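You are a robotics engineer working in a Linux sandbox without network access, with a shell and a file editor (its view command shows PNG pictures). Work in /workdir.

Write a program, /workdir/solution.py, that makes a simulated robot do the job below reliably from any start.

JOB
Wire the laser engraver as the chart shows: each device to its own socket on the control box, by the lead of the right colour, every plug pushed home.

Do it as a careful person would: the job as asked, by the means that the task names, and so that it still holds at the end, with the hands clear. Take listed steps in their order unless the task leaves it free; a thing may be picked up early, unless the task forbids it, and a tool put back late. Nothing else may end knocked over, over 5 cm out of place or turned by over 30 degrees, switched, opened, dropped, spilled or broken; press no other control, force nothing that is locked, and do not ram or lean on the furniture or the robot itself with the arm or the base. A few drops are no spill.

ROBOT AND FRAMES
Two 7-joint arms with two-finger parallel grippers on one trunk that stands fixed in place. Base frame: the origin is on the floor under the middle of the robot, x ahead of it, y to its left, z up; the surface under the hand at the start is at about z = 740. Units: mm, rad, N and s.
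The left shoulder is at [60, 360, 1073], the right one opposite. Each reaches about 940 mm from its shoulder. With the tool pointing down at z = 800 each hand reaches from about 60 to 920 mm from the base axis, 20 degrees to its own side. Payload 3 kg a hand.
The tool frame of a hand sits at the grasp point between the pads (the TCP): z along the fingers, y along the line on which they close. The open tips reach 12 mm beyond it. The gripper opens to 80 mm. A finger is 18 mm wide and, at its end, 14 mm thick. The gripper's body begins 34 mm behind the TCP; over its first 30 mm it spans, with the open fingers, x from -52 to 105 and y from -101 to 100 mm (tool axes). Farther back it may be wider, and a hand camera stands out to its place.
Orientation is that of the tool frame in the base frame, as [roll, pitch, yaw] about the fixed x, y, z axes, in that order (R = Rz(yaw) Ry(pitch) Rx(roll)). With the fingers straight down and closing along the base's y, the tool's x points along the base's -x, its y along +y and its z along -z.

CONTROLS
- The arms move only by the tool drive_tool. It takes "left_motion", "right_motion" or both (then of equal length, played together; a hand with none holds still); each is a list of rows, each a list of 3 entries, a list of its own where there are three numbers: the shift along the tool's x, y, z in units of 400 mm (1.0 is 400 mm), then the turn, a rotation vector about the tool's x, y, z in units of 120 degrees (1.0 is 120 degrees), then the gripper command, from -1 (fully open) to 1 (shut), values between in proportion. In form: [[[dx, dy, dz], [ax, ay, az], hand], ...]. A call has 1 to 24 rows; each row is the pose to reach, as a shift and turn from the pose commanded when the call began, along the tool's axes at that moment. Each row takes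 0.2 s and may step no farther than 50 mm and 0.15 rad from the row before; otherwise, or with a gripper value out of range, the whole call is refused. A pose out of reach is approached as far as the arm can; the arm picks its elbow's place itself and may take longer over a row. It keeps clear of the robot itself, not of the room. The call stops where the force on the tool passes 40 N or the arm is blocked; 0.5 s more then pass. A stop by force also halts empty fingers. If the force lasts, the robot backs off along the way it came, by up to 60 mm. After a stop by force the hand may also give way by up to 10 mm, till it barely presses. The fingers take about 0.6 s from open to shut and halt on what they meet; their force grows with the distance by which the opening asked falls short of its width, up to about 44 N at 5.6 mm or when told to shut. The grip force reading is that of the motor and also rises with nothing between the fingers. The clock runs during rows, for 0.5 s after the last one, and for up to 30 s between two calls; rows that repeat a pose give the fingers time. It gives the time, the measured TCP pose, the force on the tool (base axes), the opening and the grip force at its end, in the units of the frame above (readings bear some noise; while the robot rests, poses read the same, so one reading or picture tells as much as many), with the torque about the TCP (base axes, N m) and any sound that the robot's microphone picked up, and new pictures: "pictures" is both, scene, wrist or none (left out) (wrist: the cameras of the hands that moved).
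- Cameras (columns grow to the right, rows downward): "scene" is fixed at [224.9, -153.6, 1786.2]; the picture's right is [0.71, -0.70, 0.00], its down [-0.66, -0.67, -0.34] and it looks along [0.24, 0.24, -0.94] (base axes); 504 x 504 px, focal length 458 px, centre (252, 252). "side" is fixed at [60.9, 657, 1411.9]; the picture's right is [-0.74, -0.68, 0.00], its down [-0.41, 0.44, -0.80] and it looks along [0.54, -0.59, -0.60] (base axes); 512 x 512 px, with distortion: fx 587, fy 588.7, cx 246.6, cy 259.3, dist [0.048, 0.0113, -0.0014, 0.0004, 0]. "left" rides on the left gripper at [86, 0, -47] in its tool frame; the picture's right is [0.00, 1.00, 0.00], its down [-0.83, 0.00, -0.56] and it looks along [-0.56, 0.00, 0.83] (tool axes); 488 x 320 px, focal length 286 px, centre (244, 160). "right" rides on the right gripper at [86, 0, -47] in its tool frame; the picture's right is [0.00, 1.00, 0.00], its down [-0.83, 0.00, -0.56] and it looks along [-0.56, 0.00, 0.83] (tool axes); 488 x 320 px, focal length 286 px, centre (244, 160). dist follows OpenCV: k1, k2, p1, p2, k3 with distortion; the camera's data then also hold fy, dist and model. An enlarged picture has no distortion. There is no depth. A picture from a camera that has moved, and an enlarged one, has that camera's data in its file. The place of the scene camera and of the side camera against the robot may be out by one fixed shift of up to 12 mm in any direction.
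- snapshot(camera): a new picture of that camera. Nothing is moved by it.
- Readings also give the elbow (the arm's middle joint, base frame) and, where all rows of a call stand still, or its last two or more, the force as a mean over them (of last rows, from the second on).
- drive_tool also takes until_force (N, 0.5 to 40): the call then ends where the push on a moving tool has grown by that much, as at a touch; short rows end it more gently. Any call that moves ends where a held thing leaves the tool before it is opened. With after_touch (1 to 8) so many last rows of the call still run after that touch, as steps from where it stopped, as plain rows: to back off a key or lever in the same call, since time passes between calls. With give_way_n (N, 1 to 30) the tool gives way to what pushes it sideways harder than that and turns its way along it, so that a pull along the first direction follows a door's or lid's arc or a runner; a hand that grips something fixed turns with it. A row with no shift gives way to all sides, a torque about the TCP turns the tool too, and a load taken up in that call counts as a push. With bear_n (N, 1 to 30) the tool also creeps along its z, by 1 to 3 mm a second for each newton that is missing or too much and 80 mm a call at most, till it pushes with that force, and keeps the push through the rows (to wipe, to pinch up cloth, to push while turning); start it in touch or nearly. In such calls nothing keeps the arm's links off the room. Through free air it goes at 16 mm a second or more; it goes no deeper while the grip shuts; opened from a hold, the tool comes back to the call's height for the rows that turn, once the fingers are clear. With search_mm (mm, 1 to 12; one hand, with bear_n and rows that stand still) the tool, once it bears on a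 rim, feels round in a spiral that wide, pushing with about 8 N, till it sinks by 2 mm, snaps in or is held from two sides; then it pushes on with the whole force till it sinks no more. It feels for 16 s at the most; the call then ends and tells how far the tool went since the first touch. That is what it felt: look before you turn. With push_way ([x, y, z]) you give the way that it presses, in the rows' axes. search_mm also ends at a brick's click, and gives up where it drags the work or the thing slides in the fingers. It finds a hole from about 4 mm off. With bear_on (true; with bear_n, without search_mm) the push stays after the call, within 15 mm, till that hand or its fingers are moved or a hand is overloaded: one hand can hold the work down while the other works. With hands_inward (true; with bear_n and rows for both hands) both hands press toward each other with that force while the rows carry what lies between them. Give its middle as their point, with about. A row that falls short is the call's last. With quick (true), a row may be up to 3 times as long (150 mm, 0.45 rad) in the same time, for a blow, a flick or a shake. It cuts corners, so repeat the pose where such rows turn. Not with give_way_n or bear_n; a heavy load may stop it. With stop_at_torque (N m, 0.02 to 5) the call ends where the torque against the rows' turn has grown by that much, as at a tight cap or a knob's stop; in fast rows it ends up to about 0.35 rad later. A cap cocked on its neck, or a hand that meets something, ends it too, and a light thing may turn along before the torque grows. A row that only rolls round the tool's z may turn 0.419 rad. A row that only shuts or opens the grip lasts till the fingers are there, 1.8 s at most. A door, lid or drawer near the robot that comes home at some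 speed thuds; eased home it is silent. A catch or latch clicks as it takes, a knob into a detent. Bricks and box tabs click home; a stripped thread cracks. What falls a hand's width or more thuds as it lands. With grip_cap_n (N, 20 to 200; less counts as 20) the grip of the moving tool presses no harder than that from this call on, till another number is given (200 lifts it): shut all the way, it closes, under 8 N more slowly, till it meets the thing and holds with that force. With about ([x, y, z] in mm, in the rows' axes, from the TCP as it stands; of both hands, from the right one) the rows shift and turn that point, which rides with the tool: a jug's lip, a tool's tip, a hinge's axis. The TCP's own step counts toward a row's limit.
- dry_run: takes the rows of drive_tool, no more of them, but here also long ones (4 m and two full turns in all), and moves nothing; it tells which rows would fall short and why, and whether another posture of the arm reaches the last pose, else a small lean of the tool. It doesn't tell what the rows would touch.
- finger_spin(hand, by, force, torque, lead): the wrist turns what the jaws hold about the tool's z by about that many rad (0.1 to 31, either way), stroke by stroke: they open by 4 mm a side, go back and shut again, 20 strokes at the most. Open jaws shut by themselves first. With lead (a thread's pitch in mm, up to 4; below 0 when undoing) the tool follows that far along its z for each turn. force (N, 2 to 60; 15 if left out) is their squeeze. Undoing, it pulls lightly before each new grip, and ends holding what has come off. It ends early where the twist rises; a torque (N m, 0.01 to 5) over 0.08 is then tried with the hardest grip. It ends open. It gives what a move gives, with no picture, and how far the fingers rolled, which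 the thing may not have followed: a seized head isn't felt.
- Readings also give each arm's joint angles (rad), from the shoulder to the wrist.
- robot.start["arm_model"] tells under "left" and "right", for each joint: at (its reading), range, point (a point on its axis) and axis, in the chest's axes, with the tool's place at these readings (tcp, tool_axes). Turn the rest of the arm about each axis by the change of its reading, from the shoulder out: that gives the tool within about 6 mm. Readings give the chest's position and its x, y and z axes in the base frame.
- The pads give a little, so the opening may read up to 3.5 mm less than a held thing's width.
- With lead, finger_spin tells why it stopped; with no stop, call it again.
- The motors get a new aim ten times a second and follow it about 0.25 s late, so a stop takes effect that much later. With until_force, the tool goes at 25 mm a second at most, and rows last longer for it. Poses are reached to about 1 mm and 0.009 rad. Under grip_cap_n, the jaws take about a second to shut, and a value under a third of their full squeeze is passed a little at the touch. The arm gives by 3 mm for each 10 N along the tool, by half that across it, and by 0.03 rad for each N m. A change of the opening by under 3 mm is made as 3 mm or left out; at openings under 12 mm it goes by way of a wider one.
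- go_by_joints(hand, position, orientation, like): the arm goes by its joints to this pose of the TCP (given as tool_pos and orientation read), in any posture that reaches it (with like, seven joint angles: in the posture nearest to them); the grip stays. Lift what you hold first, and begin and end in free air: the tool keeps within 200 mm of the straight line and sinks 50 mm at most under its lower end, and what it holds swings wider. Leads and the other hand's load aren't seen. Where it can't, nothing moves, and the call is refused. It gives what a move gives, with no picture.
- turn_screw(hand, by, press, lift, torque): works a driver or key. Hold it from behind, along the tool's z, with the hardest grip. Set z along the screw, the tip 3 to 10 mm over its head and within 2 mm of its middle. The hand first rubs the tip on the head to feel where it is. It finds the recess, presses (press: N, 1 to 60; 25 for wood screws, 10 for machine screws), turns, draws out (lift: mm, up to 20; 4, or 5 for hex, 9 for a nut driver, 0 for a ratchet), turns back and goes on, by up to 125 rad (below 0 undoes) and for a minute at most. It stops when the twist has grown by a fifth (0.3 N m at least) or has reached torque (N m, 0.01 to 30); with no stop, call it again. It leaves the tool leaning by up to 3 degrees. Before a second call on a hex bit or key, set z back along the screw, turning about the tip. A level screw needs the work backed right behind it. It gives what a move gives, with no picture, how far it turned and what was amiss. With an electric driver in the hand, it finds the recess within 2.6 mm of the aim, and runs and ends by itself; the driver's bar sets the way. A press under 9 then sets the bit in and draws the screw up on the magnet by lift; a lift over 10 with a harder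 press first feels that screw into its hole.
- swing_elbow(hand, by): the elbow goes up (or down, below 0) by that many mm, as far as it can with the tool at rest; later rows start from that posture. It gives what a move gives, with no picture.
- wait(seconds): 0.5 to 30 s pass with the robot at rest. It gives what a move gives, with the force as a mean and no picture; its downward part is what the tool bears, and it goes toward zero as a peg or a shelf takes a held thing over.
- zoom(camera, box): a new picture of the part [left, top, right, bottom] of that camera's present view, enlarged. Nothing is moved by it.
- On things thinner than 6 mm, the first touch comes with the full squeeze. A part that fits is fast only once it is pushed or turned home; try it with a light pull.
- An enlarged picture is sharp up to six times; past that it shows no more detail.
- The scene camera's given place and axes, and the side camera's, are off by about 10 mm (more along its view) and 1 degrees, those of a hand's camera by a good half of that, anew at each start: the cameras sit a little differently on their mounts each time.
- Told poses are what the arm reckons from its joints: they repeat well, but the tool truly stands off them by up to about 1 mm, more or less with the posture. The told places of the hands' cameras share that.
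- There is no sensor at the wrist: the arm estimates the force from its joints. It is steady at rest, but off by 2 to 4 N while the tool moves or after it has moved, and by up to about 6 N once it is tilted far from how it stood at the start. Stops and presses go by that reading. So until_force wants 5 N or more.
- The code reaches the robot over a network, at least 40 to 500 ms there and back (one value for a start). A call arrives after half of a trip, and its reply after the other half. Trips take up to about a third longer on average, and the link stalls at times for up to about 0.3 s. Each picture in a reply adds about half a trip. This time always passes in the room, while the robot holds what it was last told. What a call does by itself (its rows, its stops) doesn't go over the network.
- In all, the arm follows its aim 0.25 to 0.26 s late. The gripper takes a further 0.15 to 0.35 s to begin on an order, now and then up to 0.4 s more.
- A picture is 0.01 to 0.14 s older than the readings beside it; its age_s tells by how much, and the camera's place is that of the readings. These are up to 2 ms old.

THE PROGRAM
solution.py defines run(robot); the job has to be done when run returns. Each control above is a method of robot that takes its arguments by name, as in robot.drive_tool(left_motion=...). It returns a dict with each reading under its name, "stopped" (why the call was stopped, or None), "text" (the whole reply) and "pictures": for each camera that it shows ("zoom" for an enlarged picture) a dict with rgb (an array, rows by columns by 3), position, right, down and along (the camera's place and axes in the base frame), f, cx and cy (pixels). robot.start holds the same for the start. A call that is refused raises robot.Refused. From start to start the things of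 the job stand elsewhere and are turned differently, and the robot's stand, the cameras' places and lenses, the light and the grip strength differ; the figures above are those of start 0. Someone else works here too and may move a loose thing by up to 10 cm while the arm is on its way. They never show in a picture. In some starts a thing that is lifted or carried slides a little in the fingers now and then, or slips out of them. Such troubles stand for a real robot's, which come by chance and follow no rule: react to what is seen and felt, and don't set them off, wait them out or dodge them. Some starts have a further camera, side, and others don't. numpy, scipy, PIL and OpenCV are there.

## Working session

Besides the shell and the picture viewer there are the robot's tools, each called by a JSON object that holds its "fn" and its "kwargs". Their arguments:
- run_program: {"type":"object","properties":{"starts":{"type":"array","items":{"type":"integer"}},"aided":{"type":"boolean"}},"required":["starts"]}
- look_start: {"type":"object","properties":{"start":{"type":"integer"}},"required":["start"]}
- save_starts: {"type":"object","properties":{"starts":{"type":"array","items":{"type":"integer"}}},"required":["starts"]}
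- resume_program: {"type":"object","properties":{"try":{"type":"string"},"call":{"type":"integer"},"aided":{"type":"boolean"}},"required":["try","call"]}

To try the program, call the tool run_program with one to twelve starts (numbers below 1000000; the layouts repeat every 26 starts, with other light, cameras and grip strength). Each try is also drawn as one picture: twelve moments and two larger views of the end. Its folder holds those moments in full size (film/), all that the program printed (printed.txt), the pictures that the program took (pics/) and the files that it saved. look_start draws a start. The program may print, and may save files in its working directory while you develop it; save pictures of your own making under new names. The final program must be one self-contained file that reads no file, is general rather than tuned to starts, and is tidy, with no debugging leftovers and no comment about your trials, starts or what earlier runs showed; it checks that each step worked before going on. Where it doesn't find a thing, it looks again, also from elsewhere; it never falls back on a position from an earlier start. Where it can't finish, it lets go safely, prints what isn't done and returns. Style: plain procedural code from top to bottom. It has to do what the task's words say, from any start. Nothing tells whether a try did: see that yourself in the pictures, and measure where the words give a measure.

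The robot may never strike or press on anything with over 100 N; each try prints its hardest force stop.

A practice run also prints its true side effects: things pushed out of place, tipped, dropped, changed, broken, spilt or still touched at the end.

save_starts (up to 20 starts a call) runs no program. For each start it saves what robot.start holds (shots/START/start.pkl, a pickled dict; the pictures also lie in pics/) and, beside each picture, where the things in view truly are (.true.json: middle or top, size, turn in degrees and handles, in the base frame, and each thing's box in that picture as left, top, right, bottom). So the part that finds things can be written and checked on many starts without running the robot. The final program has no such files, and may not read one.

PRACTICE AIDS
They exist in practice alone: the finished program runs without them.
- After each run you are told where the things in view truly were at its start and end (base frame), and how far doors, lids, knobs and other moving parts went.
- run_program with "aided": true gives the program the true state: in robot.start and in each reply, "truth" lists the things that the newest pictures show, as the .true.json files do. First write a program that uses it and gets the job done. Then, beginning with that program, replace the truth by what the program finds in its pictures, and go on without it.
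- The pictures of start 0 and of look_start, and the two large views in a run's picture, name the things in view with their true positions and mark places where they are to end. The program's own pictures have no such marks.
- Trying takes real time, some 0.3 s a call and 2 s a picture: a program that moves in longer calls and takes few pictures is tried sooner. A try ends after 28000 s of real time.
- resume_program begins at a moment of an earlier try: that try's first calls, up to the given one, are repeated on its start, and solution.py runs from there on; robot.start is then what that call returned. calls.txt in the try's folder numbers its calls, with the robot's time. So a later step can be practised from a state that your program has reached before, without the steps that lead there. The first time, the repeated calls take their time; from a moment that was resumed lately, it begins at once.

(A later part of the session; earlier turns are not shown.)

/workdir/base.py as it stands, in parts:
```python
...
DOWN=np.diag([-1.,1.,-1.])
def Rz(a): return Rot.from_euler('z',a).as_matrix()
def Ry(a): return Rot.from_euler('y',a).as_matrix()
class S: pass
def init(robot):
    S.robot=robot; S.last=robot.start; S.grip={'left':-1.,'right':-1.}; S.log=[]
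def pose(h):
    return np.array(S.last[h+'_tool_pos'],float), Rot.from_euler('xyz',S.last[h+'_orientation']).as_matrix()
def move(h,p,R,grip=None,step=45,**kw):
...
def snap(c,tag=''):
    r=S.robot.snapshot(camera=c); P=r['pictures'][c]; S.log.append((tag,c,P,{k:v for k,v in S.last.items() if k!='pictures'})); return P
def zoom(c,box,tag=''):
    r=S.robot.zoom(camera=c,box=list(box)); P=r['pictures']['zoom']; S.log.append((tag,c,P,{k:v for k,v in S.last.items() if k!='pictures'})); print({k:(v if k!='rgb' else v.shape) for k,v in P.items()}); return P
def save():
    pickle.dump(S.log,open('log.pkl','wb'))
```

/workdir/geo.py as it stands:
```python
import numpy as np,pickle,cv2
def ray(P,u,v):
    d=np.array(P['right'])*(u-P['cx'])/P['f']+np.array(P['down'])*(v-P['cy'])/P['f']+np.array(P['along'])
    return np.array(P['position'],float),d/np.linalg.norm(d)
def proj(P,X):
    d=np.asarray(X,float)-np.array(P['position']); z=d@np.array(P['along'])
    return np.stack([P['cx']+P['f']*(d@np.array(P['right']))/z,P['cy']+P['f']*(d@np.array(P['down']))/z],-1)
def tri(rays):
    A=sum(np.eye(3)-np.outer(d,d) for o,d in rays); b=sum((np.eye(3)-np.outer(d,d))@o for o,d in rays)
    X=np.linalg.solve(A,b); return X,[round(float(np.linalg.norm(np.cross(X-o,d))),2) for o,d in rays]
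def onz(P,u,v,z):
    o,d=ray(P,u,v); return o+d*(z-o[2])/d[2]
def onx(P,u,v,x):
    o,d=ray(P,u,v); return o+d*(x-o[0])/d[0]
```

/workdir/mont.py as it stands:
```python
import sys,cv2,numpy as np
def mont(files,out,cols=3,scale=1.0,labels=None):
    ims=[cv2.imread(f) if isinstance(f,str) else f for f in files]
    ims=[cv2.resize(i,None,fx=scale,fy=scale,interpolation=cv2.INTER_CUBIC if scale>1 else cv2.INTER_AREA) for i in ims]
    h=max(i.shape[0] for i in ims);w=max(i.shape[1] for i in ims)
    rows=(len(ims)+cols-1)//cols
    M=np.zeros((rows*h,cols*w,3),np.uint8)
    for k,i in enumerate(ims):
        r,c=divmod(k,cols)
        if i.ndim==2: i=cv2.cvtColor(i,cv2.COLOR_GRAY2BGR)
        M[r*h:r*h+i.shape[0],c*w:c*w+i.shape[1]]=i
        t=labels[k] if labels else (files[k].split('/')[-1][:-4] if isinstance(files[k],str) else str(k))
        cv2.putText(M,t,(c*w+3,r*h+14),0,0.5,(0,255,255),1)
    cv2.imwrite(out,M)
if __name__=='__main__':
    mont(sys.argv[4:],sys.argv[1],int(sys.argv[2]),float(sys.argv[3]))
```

```bash
cd /workdir; cat > rect.py <<'E'
from geo import *
def rectify(P,z=747,x0=200,x1=1100,y0=-600,y1=700,s=2.0):
    xs=np.arange(x1,x0,-s); ys=np.arange(y1,y0,-s)
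    X=np.stack([*np.meshgrid(xs,ys,indexing='ij'),np.full((len(xs),len(ys)),z)],-1)
    uv=(proj(P,X)-0.5).astype(np.float32)
    return cv2.remap(np.ascontiguousarray(P['rgb'][...,::-1]),uv[...,0],uv[...,1],cv2.INTER_LINEAR)
E
python3 - <<'E'
from rect import *
from mont import mont
ims=[]
for i in range(26):
    d=pickle.load(open(f'/workdir/shots/{i}/start.pkl','rb'))
    im=rectify(d['pictures']['scene'],z=815,x0=500,x1=950,y0=-520,y1=640,s=2.5)
    for y in (-400,-200,0,200,400): cv2.line(im,(int((640-y)/2.5),170),(int((640-y)/2.5),180),(0,255,255))
    for x in (600,700,800): cv2.line(im,(0,int((950-x)/2.5)),(464,int((950-x)/2.5)),(0,160,160))
    ims.append(im)
mont(ims,'v/a.png',4,1)
E
```

```text
(no output)
```

View /workdir/v/a.png

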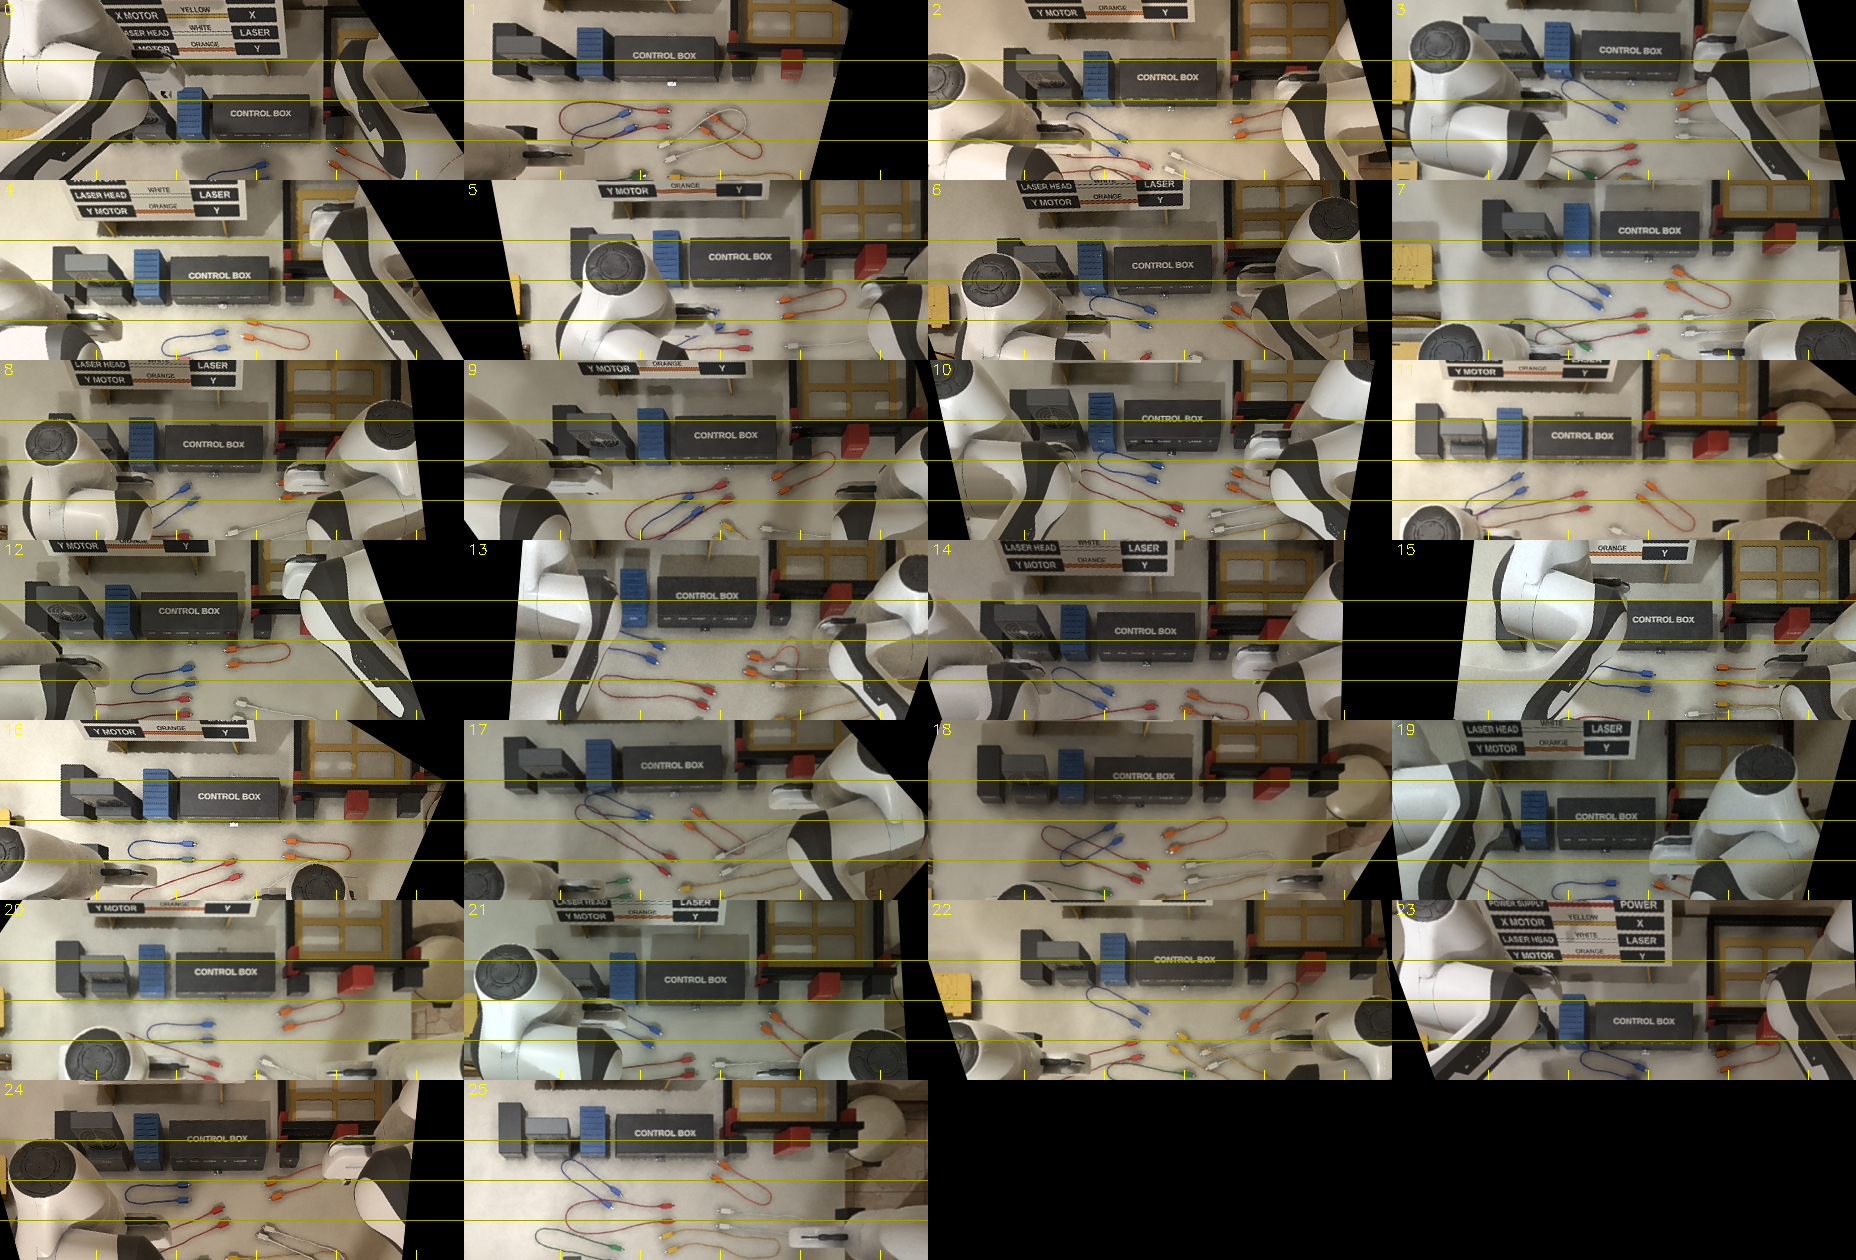

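```bash
cd /workdir; cat >> base.py <<'E'
from scipy.optimize import least_squares
def fk(M,q,chest=np.array([0,0,1073.])):
    R=np.eye(3); t=np.zeros(3); pts=[]
    for a,p,ax,qq in zip(M['at'],M['point'],M['axis'],q):
        p=np.array(p); ax=np.array(ax); ax=ax/np.linalg.norm(ax)
        pts.append(R@p+t+chest)
        Q=Rot.from_rotvec(ax*(qq-a)).as_matrix()
        t=R@(p-Q@p)+t; R=R@Q
    return R@np.array(M['tcp'])+t+chest, R@np.array(M['tool_axes']).T, pts
def ik(M,p,R,q0,qn=None,w=0.02):
    lo,hi=np.array(M['range']).T
    qn=np.array(q0 if qn is None else qn)
    def f(q):
        a,B,_=fk(M,q)
        return np.r_[(a-p)/100,Rot.from_matrix(B@R.T).as_rotvec()*3,w*(q-qn)]
    s=least_squares(f,np.clip(q0,lo+.051,hi-.051),bounds=(lo+.05,hi-.05))
    return s.x,np.linalg.norm(s.fun[:6])
E
python3 - <<'E'
from base import *
d=pickle.load(open('shots/0/start.pkl','rb'))
M=d['arm_model']
np.set_printoptions(precision=2,suppress=True,linewidth=150)
print(fk(M['left'],[0.119, 0.281, 0.52, 2.302, -1.285, 0.44, 1.745])[:2])
for h in ('left','right'):
  s=1 if h=='left' else -1
  for tilt in (0,15,25):
    for x in (580,740):
        for y in (-100,100,400):
            q,e=ik(M[h],np.array([x,y*s,790.]),Ry(-np.radians(tilt))@DOWN,M[h]['at'],[0,0.3,0,2.1,0,0.8,0])
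            print(h,tilt,x,y*s,q,round(e,3))
E
cat base.py > solution.py; cat >> solution.py <<'E'
def run(robot):
    init(robot)
    # right camera looks toward +y
    R=Rz(np.pi/2)@Ry(-np.radians(35))@DOWN
    move('right',[480,-200,1000],Rz(np.pi/2)@DOWN)
    move('left',[480,200,900],DOWN,grip=0.6)
    move('right',[480,-50,930],R)
    snap('right'); zoom('right',[122,60,366,220])
    move('left',[480,200,900],Rz(np.pi/2)@DOWN,grip=0.6)
    snap('right'); zoom('right',[122,60,366,220])
    move('left',[480,420,1000],DOWN,grip=-1)
    move('right',[500,-50,930],R)
    move('right',[600,50,960],R)
    snap('right')
    move('right',[500,-200,1000],Rz(np.pi/2)@DOWN)
    move('right',[500,-300,1000],DOWN)
    move('left',[450,20,900],Ry(np.radians(34))@DOWN)
    move('left',[440,20,790],Ry(np.radians(34))@DOWN)
    snap('left'); zoom('left',[183,120,305,200])
    move('left',[440,20,900],DOWN)
    move('left',[540,20,770],Ry(-np.radians(15))@DOWN,grip=0)
    snap('left')
    move('left',[440,20,900],DOWN)
    save()
E
```

```text
(array([509.03,  18.65, 900.29]), array([[-0.87,  0.  ,  0.5 ],
       [ 0.  ,  1.  ,  0.  ],
       [-0.5 ,  0.  , -0.87]]))
left 0 580 -100 [ 0.69  0.82  0.04  1.58 -0.05  0.73  0.75] 0.0
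left 0 580 100 [ 0.43  0.56  0.03  2.08 -0.04  0.49  0.49] 0.0
left 0 580 400 [-0.07  0.45 -0.01  2.3   0.01  0.39 -0.08] 0.0
left 0 740 -100 [ 0.59  1.42  0.    0.47 -0.    1.22  0.6 ] 0.147
left 0 740 100 [ 0.35  0.93  0.02  1.39 -0.02  0.82  0.38] 0.0
left 0 740 400 [-0.06  0.79 -0.    1.65  0.    0.7  -0.06] 0.0
left 15 580 -100 [ 0.9   0.78 -0.17  1.75 -0.15  0.43  0.92] 0.0
left 15 580 100 [ 0.74  0.56 -0.25  2.23 -0.02  0.14  0.56] 0.0
left 15 580 400 [-0.14  0.45  0.06  2.45 -0.02 -0.02 -0.07] 0.0
left 15 740 -100 [ 0.66  1.2  -0.09  0.95 -0.11  0.79  0.71] 0.001
left 15 740 100 [ 0.46  0.85 -0.1   1.63 -0.07  0.42  0.46] 0.0
left 15 740 400 [-0.08  0.73  0.02  1.86  0.01  0.28 -0.07] 0.0
left 25 580 -100 [ 1.16  0.83 -0.44  1.83 -0.07  0.25  0.97] 0.001
left 25 580 100 [ 0.98  0.63 -0.42  2.29  0.29 -0.09  0.39] 0.001
left 25 580 400 [-0.15  0.5   0.04  2.51 -0.1  -0.31 -0.02] 0.0
left 25 740 -100 [ 0.76  1.14 -0.22  1.15 -0.15  0.54  0.82] 0.0
left 25 740 100 [ 0.61  0.86 -0.26  1.74 -0.01  0.17  0.49] 0.0
left 25 740 400 [-0.11  0.74  0.05  1.96 -0.02  0.01 -0.07] 0.0
right 0 580 100 [ 0.69  0.82  0.04  1.58 -0.05  0.73  0.75] 0.0
right 0 580 -100 [ 0.43  0.56  0.03  2.08 -0.04  0.49  0.49] 0.0
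right 0 580 -400 [-0.07  0.45 -0.01  2.3   0.01  0.39 -0.08] 0.0
right 0 740 100 [ 0.59  1.42  0.    0.47 -0.    1.22  0.6 ] 0.147
right 0 740 -100 [ 0.35  0.93  0.02  1.39 -0.02  0.82  0.38] 0.0
right 0 740 -400 [-0.06  0.79 -0.    1.65  0.    0.7  -0.06] 0.0
right 15 580 100 [ 0.9   0.78 -0.17  1.75 -0.15  0.43  0.92] 0.0
right 15 580 -100 [ 0.74  0.56 -0.25  2.23 -0.02  0.14  0.56] 0.0
right 15 580 -400 [-0.15  0.45  0.06  2.45 -0.02 -0.02 -0.07] 0.0
right 15 740 100 [ 0.66  1.2  -0.09  0.95 -0.11  0.79  0.71] 0.001
right 15 740 -100 [ 0.46  0.85 -0.1   1.63 -0.07  0.42  0.46] 0.0
right 15 740 -400 [-0.08  0.73  0.02  1.86  0.01  0.28 -0.07] 0.0
right 25 580 100 [ 1.16  0.83 -0.44  1.83 -0.07  0.25  0.97] 0.001
right 25 580 -100 [ 0.98  0.63 -0.42  2.29  0.29 -0.09  0.39] 0.001
right 25 580 -400 [-0.15  0.5   0.04  2.51 -0.1  -0.31 -0.02] 0.0
right 25 740 100 [ 0.76  1.14 -0.22  1.15 -0.15  0.54  0.82] 0.0
right 25 740 -100 [ 0.61  0.86 -0.26  1.74 -0.01  0.17  0.49] 0.0
right 25 740 -400 [-0.11  0.74  0.05  1.96 -0.02  0.01 -0.07] 0.0
```

{"fn": "run_program", "kwargs": {"starts": [0]}}

```text
start 0: the program ran to its end; ended at 29 s after 22 calls; force stops 0; side effects: none; picture: runs/005_start0/film.png
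truly, at the start (base frame, mm): blue lead middle [513.0, 109.0, 743.0]; blue plug middle [552.0, 19.0, 747.0], turned -91.0 degrees; blue plug middle [511.0, 11.0, 747.0], turned -83.0 degrees; green lead middle [304.0, 216.0, 742.0]; green plug middle [352.0, 97.0, 747.0], turned -147.0 degrees; green plug middle [310.0, 88.0, 747.0], turned -166.0 degrees; red lead middle [380.0, 190.0, 742.0]; red plug middle [427.0, 36.0, 747.0], turned -93.0 degrees; red plug middle [386.0, 29.0, 747.0], turned -133.0 degrees; yellow lead middle [388.0, -283.0, 742.0]; yellow plug middle [367.0, -111.0, 747.0], turned -115.0 degrees; yellow plug middle [326.0, -121.0, 747.0], turned -107.0 degrees; white lead middle [440.0, -218.0, 742.0]; white plug middle [448.0, -85.0, 747.0], turned -118.0 degrees; white plug middle [406.0, -89.0, 747.0], turned -92.0 degrees; orange lead middle [528.0, -277.0, 743.0]
truly, at the end (base frame, mm): blue lead middle [513.0, 109.0, 743.0]; blue plug middle [552.0, 19.0, 747.0], turned -91.0 degrees; blue plug middle [511.0, 11.0, 747.0], turned -83.0 degrees; green lead middle [304.0, 216.0, 742.0]; green plug middle [352.0, 97.0, 747.0], turned -147.0 degrees; green plug middle [310.0, 88.0, 747.0], turned -166.0 degrees; red lead middle [380.0, 190.0, 742.0]; red plug middle [427.0, 36.0, 747.0], turned -93.0 degrees; red plug middle [386.0, 29.0, 747.0], turned -133.0 degrees; yellow lead middle [388.0, -283.0, 742.0]; yellow plug middle [367.0, -111.0, 747.0], turned -115.0 degrees; yellow plug middle [326.0, -121.0, 747.0], turned -107.0 degrees; white lead middle [440.0, -218.0, 742.0]; white plug middle [448.0, -85.0, 747.0], turned -118.0 degrees; white plug middle [406.0, -89.0, 747.0], turned -92.0 degrees; orange lead middle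 [528.0, -277.0, 743.0]
367] gap 16.3 t 4.6
right err [-0.9 -0.1  0. ] [-0.005  0.003  0.001] None F [2.2, -0.2, 0.3] q [0.421, 0.089, 0.154, 2.426, 1.1, 0.553, -1.941] gap 79.9 t 6.2
{'position': array([ 479.5, -147.5,  920.4]), 'right': array([-1.    ,  0.0014,  0.002 ]), 'down': array([0.0023, 0.3565, 0.9343]), 'along': array([ 6.000e-04,  9.343e-01, -3.565e-01]), 'f': 573.0, 'cx': 244.0, 'cy': 200.0, 'age_s': 0.068, 'rgb': (320, 488, 3)}
left err [ 0.2  0.5 -0.3] [0.003 0.001 0.006] None F [-0.9, 1.3, 0.6] q [0.25, 0.016, 0.113, 2.564, -0.009, 0.564, 1.948] gap 16.3 t 9.4
{'position': array([ 479.5, -147.7,  920.3]), 'right': array([-1.    ,  0.0015,  0.0019]), 'down': array([0.0022, 0.3565, 0.9343]), 'along': array([ 6.000e-04,  9.343e-01, -3.565e-01]), 'f': 573.0, 'cx': 244.0, 'cy': 200.0, 'age_s': 0.072, 'rgb': (320, 488, 3)}
left err [ 0.7  0.4 -0.9] [-0.007 -0.005 -0.009] None F [-1.6, 0.8, 0.1] q [0.136, -0.281, -0.281, 2.569, -0.094, 0.843, -0.082] gap 79.9 t 12.7
right err [ 0.  -0.3  0. ] [ 0.002 -0.001  0.003] None F [1.8, 0.5, -0.3] q [0.405, 0.131, 0.141, 2.37, 1.079, 0.571, -1.944] gap 79.9 t 13.5
right err [-0.3 -0.6 -0.3] [ 0.    -0.     0.003] None F [0.9, 0.2, 1.3] q [0.469, 0.41, 0.124, 1.906, 0.82, 0.642, -1.625] gap 79.9 t 14.9
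right err [-0.3  0.8  0.2] [ 0.004 -0.002 -0.005] None F [1.0, 1.0, 0.0] q [0.417, -0.145, -0.066, 2.435, -0.009, 0.85, -1.208] gap 79.9 t 17.0
right err [-0.6  0.4  0.5] [-0.005  0.003 -0.005] None F [0.9, -0.1, -0.7] q [0.176, -0.213, -0.038, 2.505, -0.016, 0.855, 0.154] gap 79.9 t 20.0
left err [-0.6 -0.4 -0.5] [ 0.005  0.006 -0.002] None F [-0.1, -0.1, 1.4] q [0.525, 0.424, 0.087, 1.93, 0.3, 1.309, 0.459] gap 79.9 t 22.6
left err [ 0.5 -0.5 -0.1] [-0.001 -0.    -0.003] None F [-0.6, 0.2, 1.0] q [0.531, 0.614, 0.099, 1.955, 0.314, 1.091, 0.403] gap 79.9 t 23.8
{'position': array([395.9,  21.4, 877.9]), 'right': array([3.4e-03, 1.0e+00, 3.0e-04]), 'down': array([ 1.    , -0.0034,  0.0062]), 'along': array([ 6.2e-03,  2.0e-04, -1.0e+00]), 'f': 1146.0, 'cx': 244.0, 'cy': 160.0, 'age_s': 0.084, 'rgb': (320, 488, 3)}
left err [0.  1.6 0.4] [-0.002 -0.003  0.008] None F [-0.4, 0.5, -0.1] q [0.714, 0.155, 0.014, 2.368, -0.005, 0.613, 0.738] gap 79.9 t 25.7
left err [ 0.  -1.3 -0.1] [ 0.003  0.007 -0.001] None F [-1.6, 1.7, -0.1] q [0.81, 0.62, -0.192, 2.162, -0.271, 0.175, 0.925] gap 40.0 t 27.1
left err [-1.3  1.4 -1.3] [-0.005 -0.012 -0.002] None F [-1.3, 0.1, -0.6] q [0.684, 0.154, 0.045, 2.381, -0.019, 0.595, 0.742] gap 40.0 t 28.6
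```

```bash
cd /workdir; python3 mont.py v/a.png 3 1.2 $(ls runs/005_start0/pics/*.png | grep -v 000_)
```

```text
(no output)
```

View /workdir/v/a.png

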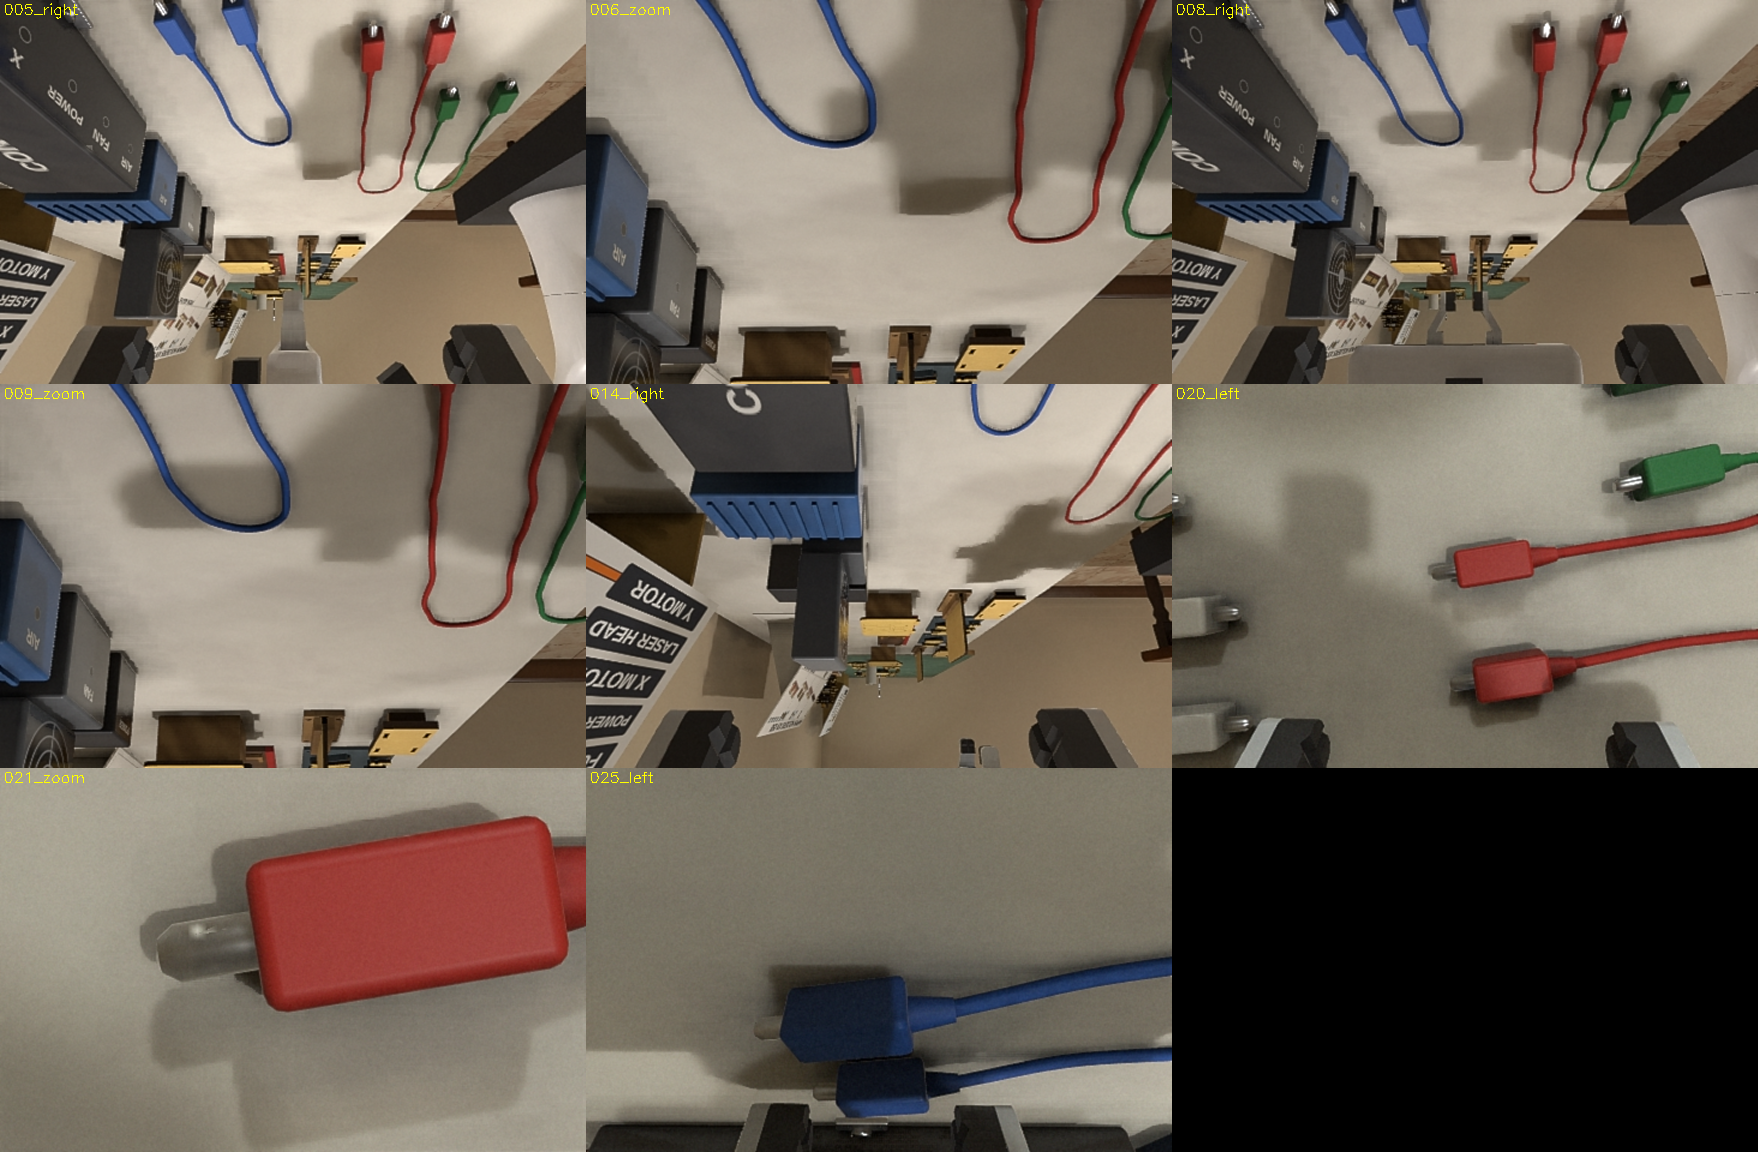

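```bash
cd /workdir; cat base.py > solution.py; cat >> solution.py <<'E'
def still(h,n=3,grip=None,**kw):
    if grip is not None: S.grip[h]=grip
    S.last=S.robot.drive_tool(**{h+'_motion':[[[0,0,0],[0,0,0],S.grip[h]]]*n},**kw)
    print('\n'.join(l for l in S.last['text'].split('\n') if not l.startswith(('right_' if h=='left' else 'left_','chest'))))
def run(robot):
    init(robot)
    R=Rz(np.pi/2)@Ry(-np.radians(45))@DOWN
    move('right',[480,-200,1000],Rz(np.pi/2)@DOWN)
    move('left',[480,200,820],DOWN,grip=0.6)
    move('right',[480,-20,900],R)
    snap('right'); zoom('right',[152,150,336,270])
    move('left',[480,200,820],Rz(np.pi/2)@DOWN,grip=0.6)
    zoom('right',[152,150,336,270])
    move('right',[560,-220,900],R)
    psi=np.arctan2(-22,4); a=np.array([np.cos(psi),np.sin(psi),0])
    T=Ry(-np.radians(15))@DOWN
    g=np.array([552,19,747+8.5])-6*a
    move('left',[500,100,900],DOWN,grip=0.1)
    move('left',g+[0,0,60],Rz(psi)@T,grip=0.15)
    snap('left')
    move('left',g+[0,0,10],Rz(psi)@T)
    move('left',g,Rz(psi)@T)
    snap('left')
    still('left',3,grip=1)
    snap('left')
    move('left',g+[0,0,60],Rz(psi)@T)
    s=np.array([615,111.8,785])
    move('left',s+[-45,0,8.5],T)
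    snap('left'); zoom('left',[152,200,336,320])
    move('right',[600,-90,880],R)
    P=snap('right')
    d=s+[-25,0,0]-P['position']; u=244+286.5*(d@P['right'])/(d@P['along']); v=160+286.5*(d@P['down'])/(d@P['along'])
    box=[u-61,v-40,u+61,v+40]
    zoom('right',box)
    move('left',s+[-33,0,8.5],T)
    zoom('right',box)
    still('left',3,bear_n=20,search_mm=5,push_way=list(T.T@[1,0,0]))
    zoom('right',box)
    still('left',6,bear_n=30,push_way=list(T.T@[1,0,0]))
    zoom('right',box)
    still('left',3,grip=0.4)
    p,_=pose('left')
    move('left',p+[-10,0,60],T)
    zoom('right',box);snap('right');snap('left')
    save()
E
```

```text
(no output)
```

{"fn": "run_program", "kwargs": {"starts": [0]}}

```text
start 0: the program ran to its end; ended at 44 s after 34 calls; force stops 2, the hardest at 54 N; side effects: none; picture: runs/006_start0/film.png
truly, at the start (base frame, mm): blue lead middle [513.0, 109.0, 743.0]; blue plug middle [552.0, 19.0, 747.0], turned -91.0 degrees; blue plug middle [511.0, 11.0, 747.0], turned -83.0 degrees; green lead middle [304.0, 216.0, 742.0]; green plug middle [352.0, 97.0, 747.0], turned -147.0 degrees; green plug middle [310.0, 88.0, 747.0], turned -166.0 degrees; red lead middle [380.0, 190.0, 742.0]; red plug middle [427.0, 36.0, 747.0], turned -93.0 degrees; red plug middle [386.0, 29.0, 747.0], turned -133.0 degrees; yellow lead middle [388.0, -283.0, 742.0]; yellow plug middle [367.0, -111.0, 747.0], turned -115.0 degrees; yellow plug middle [326.0, -121.0, 747.0], turned -107.0 degrees; white lead middle [440.0, -218.0, 742.0]; white plug middle [448.0, -85.0, 747.0], turned -118.0 degrees; white plug middle [406.0, -89.0, 747.0], turned -92.0 degrees; orange lead middle [528.0, -277.0, 743.0]
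truly, at the end (base frame, mm): blue lead middle [513.0, 109.0, 743.0]; blue plug middle [552.0, 19.0, 747.0], turned -91.0 degrees; blue plug middle [511.0, 11.0, 747.0], turned -83.0 degrees; green lead middle [304.0, 216.0, 742.0]; green plug middle [352.0, 97.0, 747.0], turned -147.0 degrees; green plug middle [310.0, 88.0, 747.0], turned -166.0 degrees; red lead middle [380.0, 190.0, 742.0]; red plug middle [427.0, 36.0, 747.0], turned -93.0 degrees; red plug middle [386.0, 29.0, 747.0], turned -133.0 degrees; yellow lead middle [388.0, -283.0, 742.0]; yellow plug middle [367.0, -111.0, 747.0], turned -115.0 degrees; yellow plug middle [326.0, -121.0, 747.0], turned -107.0 degrees; white lead middle [440.0, -218.0, 742.0]; white plug middle [448.0, -85.0, 747.0], turned -118.0 degrees; white plug middle [406.0, -89.0, 747.0], turned -92.0 degrees; orange lead middle [528.0, -277.0, 743.0]
)}
clock: 38.0
left_tool_pos: [603.0, 106.9, 794.5]
left_orientation: [3.114, 0.258, 3.136]
left_ft_force: [-2.2, -1.1, -0.4]
left_mean force: [-7.57, 0.87, 0.92]
left_wrist_torque: [-0.08, -0.19, 0.0]
left_finger_gap: 2.6
left_finger_force: 0.0
left_joint angles: [0.817, 0.6, -0.335, 2.162, 0.15, 0.199, 0.41]
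left_elbow: [246.0, 201.9, 1290.2]
left joints allow a turn about the tool's z of: [4.887, -2.269]
the left tool went since the first touch: [0.0, -5.0, 1.1]
stops so far: 2, the hardest at 54 N
stopped in row 3 (left hand): the force on the tool passed its limit at 40 N (the readings are from after the stop); the commanded pose is now the measured one
{'position': array([ 600.5, -183.8,  854. ]), 'right': array([-1.e+00,  4.e-03,  1.e-04]), 'down': array([8.000e-04, 1.866e-01, 9.824e-01]), 'along': array([ 0.0038,  0.9824, -0.1866]), 'f': 1146.0, 'cx': 201.6, 'cy': 208.8, 'age_s': 0.08, 'rgb': (320, 488, 3)}
clock: 40.0
left_tool_pos: [603.1, 106.8, 794.9]
left_orientation: [3.109, 0.243, 3.135]
left_ft_force: [-29.1, 4.5, 6.4]
left_mean force: [-26.58, 3.71, 5.46]
left_wrist_torque: [-0.08, 0.02, 0.1]
left_finger_gap: 0.0
left_finger_force: 0.0
left_joint angles: [0.81, 0.602, -0.332, 2.15, 0.148, 0.225, 0.407]
left_elbow: [246.8, 201.8, 1289.0]
left joints allow a turn about the tool's z of: [4.887, -2.269]
stops so far: 2, the hardest at 54 N
{'position': array([ 599.8, -183.8,  854.6]), 'right': array([-1.0e+00,  3.7e-03, -9.0e-04]), 'down': array([-1.000e-04,  1.865e-01,  9.825e-01]), 'along': array([ 0.0038,  0.9825, -0.1865]), 'f': 1146.0, 'cx': 201.6, 'cy': 208.8, 'age_s': 0.07, 'rgb': (320, 488, 3)}
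clock: 42.6
left_tool_pos: [603.1, 106.7, 795.3]
left_orientation: [3.109, 0.243, 3.135]
left_ft_force: [-1.8, -0.2, -0.2]
left_mean force: [-2.04, -0.31, -0.2]
left_wrist_torque: [-0.15, -0.19, 0.0]
left_finger_gap: 24.1
left_finger_force: 0.0
left_joint angles: [0.813, 0.599, -0.333, 2.154, 0.147, 0.225, 0.408]
left_elbow: [246.0, 203.1, 1290.1]
left joints allow a turn about the tool's z of: [4.887, -2.269]
stops so far: 2, the hardest at 54 N
left err [ 8.1 -0.3 -1.2] [-0.005 -0.01   0.   ] None F [-1.2, 0.1, -0.4] q [0.846, 0.449, -0.377, 2.217, 0.117, 0.265, 0.415] gap 24.1 t 43.6
{'position': array([ 600.3, -183.4,  853.9]), 'right': array([-1.    ,  0.0033, -0.    ]), 'down': array([6.000e-04, 1.863e-01, 9.825e-01]), 'along': array([ 0.0033,  0.9825, -0.1863]), 'f': 1146.0, 'cx': 201.6, 'cy': 208.8, 'age_s': 0.078, 'rgb': (320, 488, 3)}
```

```bash
cd /workdir; sed -i 's/; print({k:(v if k!=.rgb. else v.shape) for k,v in P.items()})//' base.py; grep -v position runs/006_start0/printed.txt | head -32 | cut -c1-220; python3 mont.py v/a.png 3 1.0 $(ls runs/006_start0/pics/*.png | grep -v 000_ | head -9)
```

```text
right err [0.4 0.1 0.5] [0.003 0.001 0.002] None F [2.1, -0.9, -0.3] q [0.239, -0.199, 0.124, 2.491, 0.037, 0.848, -1.236] gap 79.9 t 3.1
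left err [ 0.4 -0.3  0.7] [-0.001  0.002  0.001] None F [-0.1, 0.2, 0.3] q [0.253, 0.239, 0.099, 2.557, -0.068, 0.349, 0.412] gap 16.3 t 4.9
right err [-0.2 -0.1  0.5] [-0.001  0.    -0.001] None F [1.0, -0.3, 2.3] q [0.398, 0.211, 0.194, 2.363, 1.454, 0.595, -2.267] gap 79.9 t 6.7
left err [ 0.1 -0.1  0. ] [-0.002 -0.002  0.002] None F [-0.9, -0.2, -0.3] q [0.552, 0.241, -0.166, 2.562, 0.119, 0.342, 1.85] gap 16.3 t 10.0
right err [ 0.2  0.1 -0.8] [ 0.001  0.001 -0.001] None F [1.9, 1.2, 1.3] q [0.12, 0.241, -0.038, 2.304, 1.119, 0.913, -2.349] gap 79.9 t 11.8
left err [-0.4 -0.2 -0.5] [ 0.004 -0.003 -0.008] None F [-0.6, 2.0, 0.2] q [0.459, 0.162, 0.077, 2.36, -0.03, 0.618, 0.55] gap 36.3 t 14.8
left err [-0.1  0.2  1.3] [-0.001  0.005  0.002] None F [-0.8, 1.2, 0.8] q [0.106, 0.56, 0.447, 2.168, -0.077, 0.302, -0.843] gap 33.3 t 17.6
left err [ 2.8 -0.1 10.9] [ 0.007 -0.057  0.015] None F [-8.6, 3.5, 24.0] q [0.218, 0.646, 0.33, 2.155, -0.138, 0.161, -0.785] gap 33.3 t 18.7
left err [ 4.2 -0.4 19.7] [ 0.009 -0.078  0.02 ] stopped in row 1 (left hand): the force on the tool passed its limit at 54 N (the readings are from after the stop); the commanded pose is now the measured one F [-2.2, -1
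clock: 21.4
left_tool_pos: [554.3, 24.9, 776.1]
left_orientation: [3.073, 0.267, 1.751]
left_ft_force: [-4.0, 0.9, 4.5]
left_mean force: [-3.93, 0.82, 4.37]
left_wrist_torque: [0.18, -0.42, 0.22]
left_finger_gap: 0.0
left_finger_force: 32.2
left_joint angles: [0.225, 0.646, 0.321, 2.159, -0.143, 0.145, -0.778]
left_elbow: [300.1, 278.0, 1278.0]
left joints allow a turn about the tool's z of: [3.491, -3.665]
stops so far: 1, the hardest at 54 N
left err [-0.1 -0.3 -1.6] [ 0.003  0.006 -0.003] None F [-0.9, 0.2, -0.3] q [0.106, 0.569, 0.449, 2.162, -0.091, 0.302, -0.838] gap 0.0 t 22.3
left err [0.8 0.1 0.4] [-0.006 -0.003 -0.   ] None F [-0.9, 1.0, 0.3] q [0.813, 0.541, -0.305, 2.283, 0.178, 0.11, 0.393] gap 0.0 t 24.9
right err [-0.2  1.1  0.7] [-0.001  0.003 -0.001] None F [0.7, -0.4, 1.1] q [0.253, 0.426, 0.087, 2.089, 1.206, 0.756, -2.218] gap 79.9 t 26.6
left err [ 0.3  0.1 -0.3] [-0.     0.004 -0.001] None F [-1.0, 0.6, 0.9] q [0.799, 0.56, -0.304, 2.243, 0.175, 0.141, 0.387] gap 0.0 t 27.7
clock: 38.0
left_tool_pos: [603.0, 106.9, 794.5]
left_orientation: [3.114, 0.258, 3.136]
left_ft_force: [-2.2, -1.1, -0.4]
left_mean force: [-7.57, 0.87, 0.92]
left_wrist_torque: [-0.08, -0.19, 0.0]
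left_finger_gap: 2.6
```

View /workdir/v/a.png

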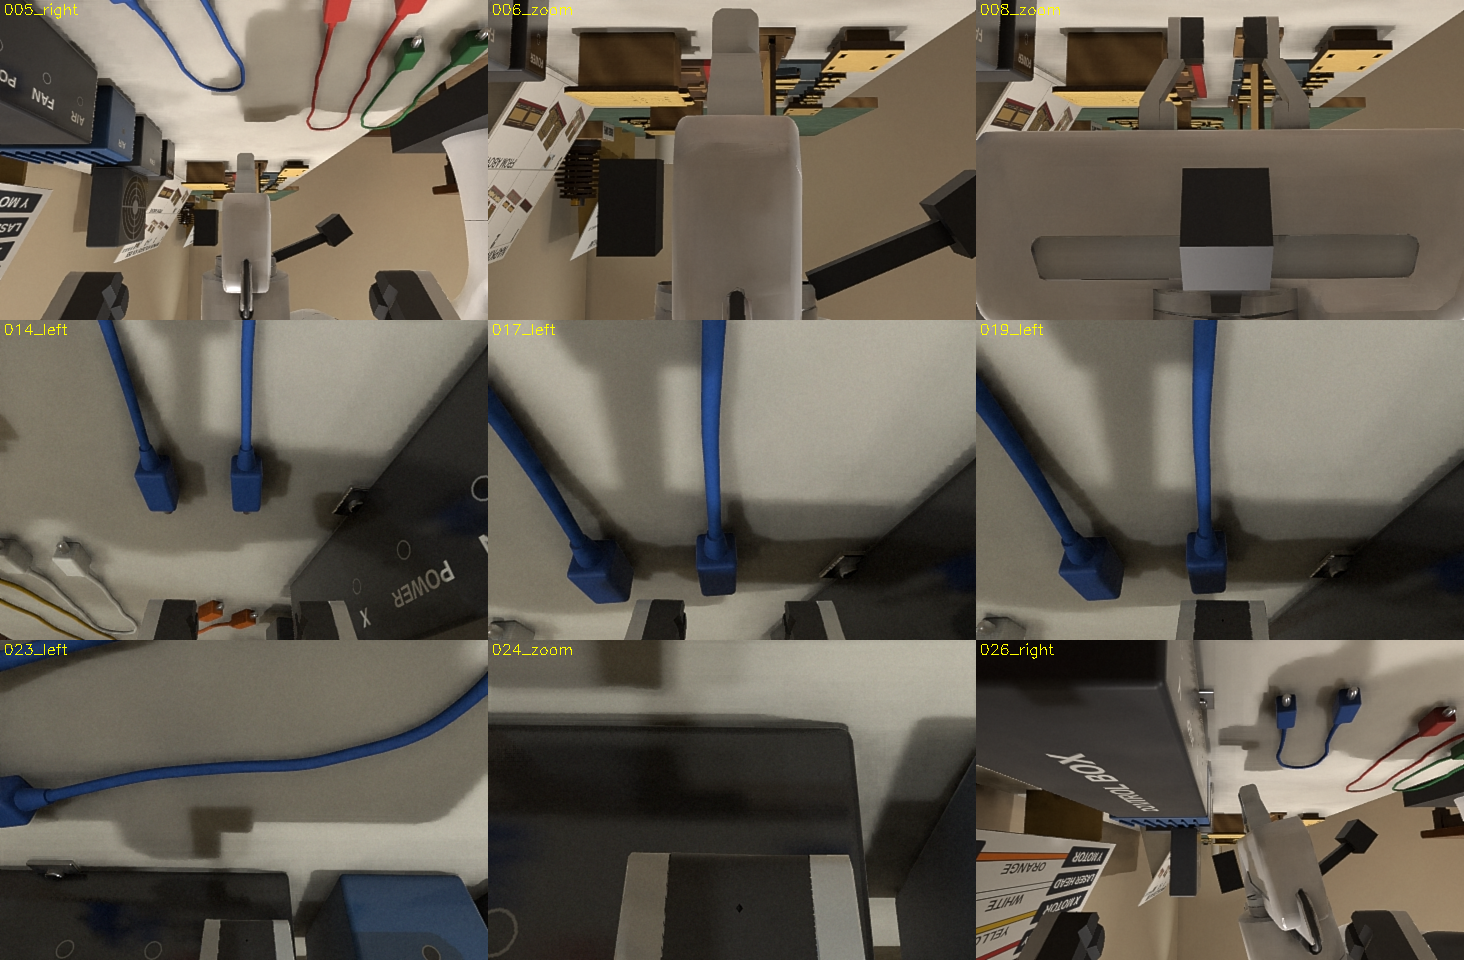

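```bash
cd /workdir; python3 - <<'E'
from geo import *
L=pickle.load(open('runs/006_start0/log.pkl','rb'))
def ony(P,u,v,y):
    o,d=ray(P,u,v); return o+d*(y-o[1])/d[1]
P=L[1][2]; t=np.array(L[1][3]['left_tool_pos'])
for n,(u,v,y) in dict(tipL=(713,9,178),tipR=(758,9,178),handL=(675,120,105),handR=(800,120,105),blkA=(598,159,185),blkB=(662,159,185),blkC=(598,254,185)).items():
    print(n,(ony(P,u-488,v,y)-t).round(1))
P=L[0][2]
for n,(u,v,y) in dict(c1=(335,213,185),c2=(353,231,185),c3=(333,250,185),c4=(316,228,185),fl=(202,280,190),fr=(290,280,190)).items():
    print(n,(ony(P,u,v,y)-t).round(1))
P=L[2][2]; t=np.array(L[2][3]['left_tool_pos'])
for n,(u,v,y) in dict(a=(1168,17,191),b=(1204,17,191),c=(1244,17,191),d=(1280,17,191),e=(1170,60,191),f=(1140,110,190),g=(1140,129,182),h=(1183,168,110)).items():
    print(n,(ony(P,u-976,v,y)-t).round(1))
L=pickle.load(open('runs/004_start0/log.pkl','rb'))
k=1815/1288/1.2; W=1288/3
def px(i,x,y):
    r,c=divmod(i,3); return L[i][2],(x-c*W)*k,(y-r*W)*k
for n,(i,x,y,X) in dict(boxtop=(5,1000,631,617),boxbot=(5,1000,505,617),boxL=(3,131,632,617),pumptl=(3,197,627,617),pumptr=(3,337,627,617),fanl=(1,479,204,617),fanr=(1,671,204,617),powl=(1,736,199,617),
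    boxR=(13,612,1916,612),Ytl=(11,1146,1453,611),Ytr=(11,1247,1453,611),Yb=(11,1200,1372,611),Ll=(10,550,1491,610),Lr=(10,611,1491,610),Lb=(10,585,1403,610),Xl=(8,1006,1045,610),Xr=(8,1056,1045,610),Xb=(8,1030,988,610)).items():
    print(n,onx(*px(i,x,y),X).round(1))
L5=pickle.load(open('runs/005_start0/log.pkl','rb'))
P=L5[4][2]
for n,(x,y) in dict(fanfronttop=(847,668),fanbacktop=(793,660),fanbot=(843,548)).items():
    print(n,ony(P,(x-586)/1.2,(y-384)/1.2,255).round(1))
E
```

```text
tipL [  8.9 -21.8  -9.3]
tipR [ -8.8 -21.8  -9.2]
handL [ 17.6 -94.8  39.1]
handR [-18.4 -94.8  39.1]
blkA [ 53.6 -14.8  48.9]
blkB [ 28.7 -14.8  48.8]
blkC [ 52.4 -14.8  84.4]
c1 [-91.7 -14.8  52.1]
c2 [-108.9  -14.8   70.1]
c3 [-87.5 -14.8  88.6]
c4 [-71.5 -14.8  67.1]
fl [ 43.8  -9.8 118.2]
fr [-44.3  -9.8 118.1]
a [22.8 -8.9 -8.5]
b [ 8.  -8.9 -8.5]
c [-8.4 -8.9 -8.5]
d [-23.1  -8.9  -8.5]
e [21.7 -8.9  9.3]
f [33.4 -9.9 29.6]
g [ 32.4 -17.9  37.6]
h [ 11.9 -89.9  52.8]
boxtop [617.   -9.6 816.8]
boxbot [617.  -13.6 747.2]
boxL [617.  136.2 815.8]
pumptl [617.  166.  813.5]
pumptr [617.  229.4 813.9]
fanl [617.  260.5 817.2]
fanr [617.  347.1 817.3]
powl [617.  376.7 814.9]
boxR [ 612.  -112.2  828.5]
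Ytl [ 611.  -209.6  810.1]
Ytr [ 611.  -159.1  810.3]
Yb [ 611.  -176.6  761. ]
Ll [ 610.  -326.5  877.8]
Lr [ 610.  -272.9  878. ]
Lb [ 610.  -303.7  788.3]
Xl [ 610.  -454.8  864.4]
Xr [ 610.  -409.9  864.6]
Xb [ 610.  -436.8  806.8]
fanfronttop [627.7 255.  919.7]
fanbacktop [674.5 255.  913.1]
fanbot [635.6 255.  806.6]
```

```bash
cd /workdir; cat >> base.py <<'E'
def still(h,n=3,grip=None,**kw):
    if grip is not None: S.grip[h]=grip
    S.last=S.robot.drive_tool(**{h+'_motion':[[[0,0,0],[0,0,0],S.grip[h]]]*n},**kw)
    print(' | '.join(l for l in S.last['text'].split('\n') if not l.startswith(('right_' if h=='left' else 'left_','chest','left_elbow','right_elbow','left joints','right joints'))))
def zoomat(c,X,w=122):
    p,R=pose(c); d=R.T@(np.array(X)-p)-[86,0,-47]
    z=d@[-.5628,0,.8266]; u=244+286.5*d[1]/z; v=160+286.5*(d@[-.8266,0,-.5628])/z
    h=w*320/488; u=np.clip(u,w/2,488-w/2); v=np.clip(v,h/2,320-h/2)
    return zoom(c,[u-w/2,v-h/2,u+w/2,v+h/2])
E
cat base.py > solution.py; cat >> solution.py <<'E'
def run(robot):
    init(robot)
    R=Rz(np.pi/2)@Ry(-np.radians(45))@DOWN
    move('left',[480,100,900],DOWN,grip=1)
    move('left',[552,19,790],DOWN)
    snap('left')
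    move('left',[552,19,770],DOWN)
    move('left',[552,19,760],DOWN,until_force=5)
    still('left')
    p,_=pose('left')
    move('left',p+[-60,60,-1],Rz(0.6)@DOWN,step=15)
    snap('left')
    move('left',p+[-60,60,50],Rz(0.6)@DOWN)
    snap('left')
    move('right',[480,-200,1000],Rz(np.pi/2)@DOWN)
    psi=np.arctan2(-22,3); a=np.array([np.cos(psi),np.sin(psi),0])
    T=Ry(-np.radians(8))@DOWN
    g=np.array([427,36,757.5])-8*a
    move('left',g+[0,0,60],Rz(psi)@T,grip=0.3)
    move('left',g+[0,0,10],Rz(psi)@T)
    move('left',g,Rz(psi)@T)
    snap('left')
    still('left',3,grip=1)
    snap('left')
    move('left',g+[0,0,60],Rz(psi)@T)
    s=np.array([616,32,785.5])
    move('left',s+[-45,0,10.5],T)
    snap('left')
    move('right',[590,-170,880],R)
    move('left',s+[-38,0,10.5],T)
    zoomat('right',s+[-20,0,0])
    still('left',3,bear_n=20,search_mm=5,push_way=list(T.T@[1,0,0]))
    zoomat('right',s+[-20,0,0])
    still('left',6,bear_n=30,push_way=list(T.T@[1,0,0]))
    zoomat('right',s+[-20,0,0])
    still('left',3,grip=0.4)
    p,_=pose('left')
    move('left',p+[-10,0,60],T)
    zoomat('right',s+[-20,0,0]);snap('right');snap('left')
    save()
E
```

```text
(no output)
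```

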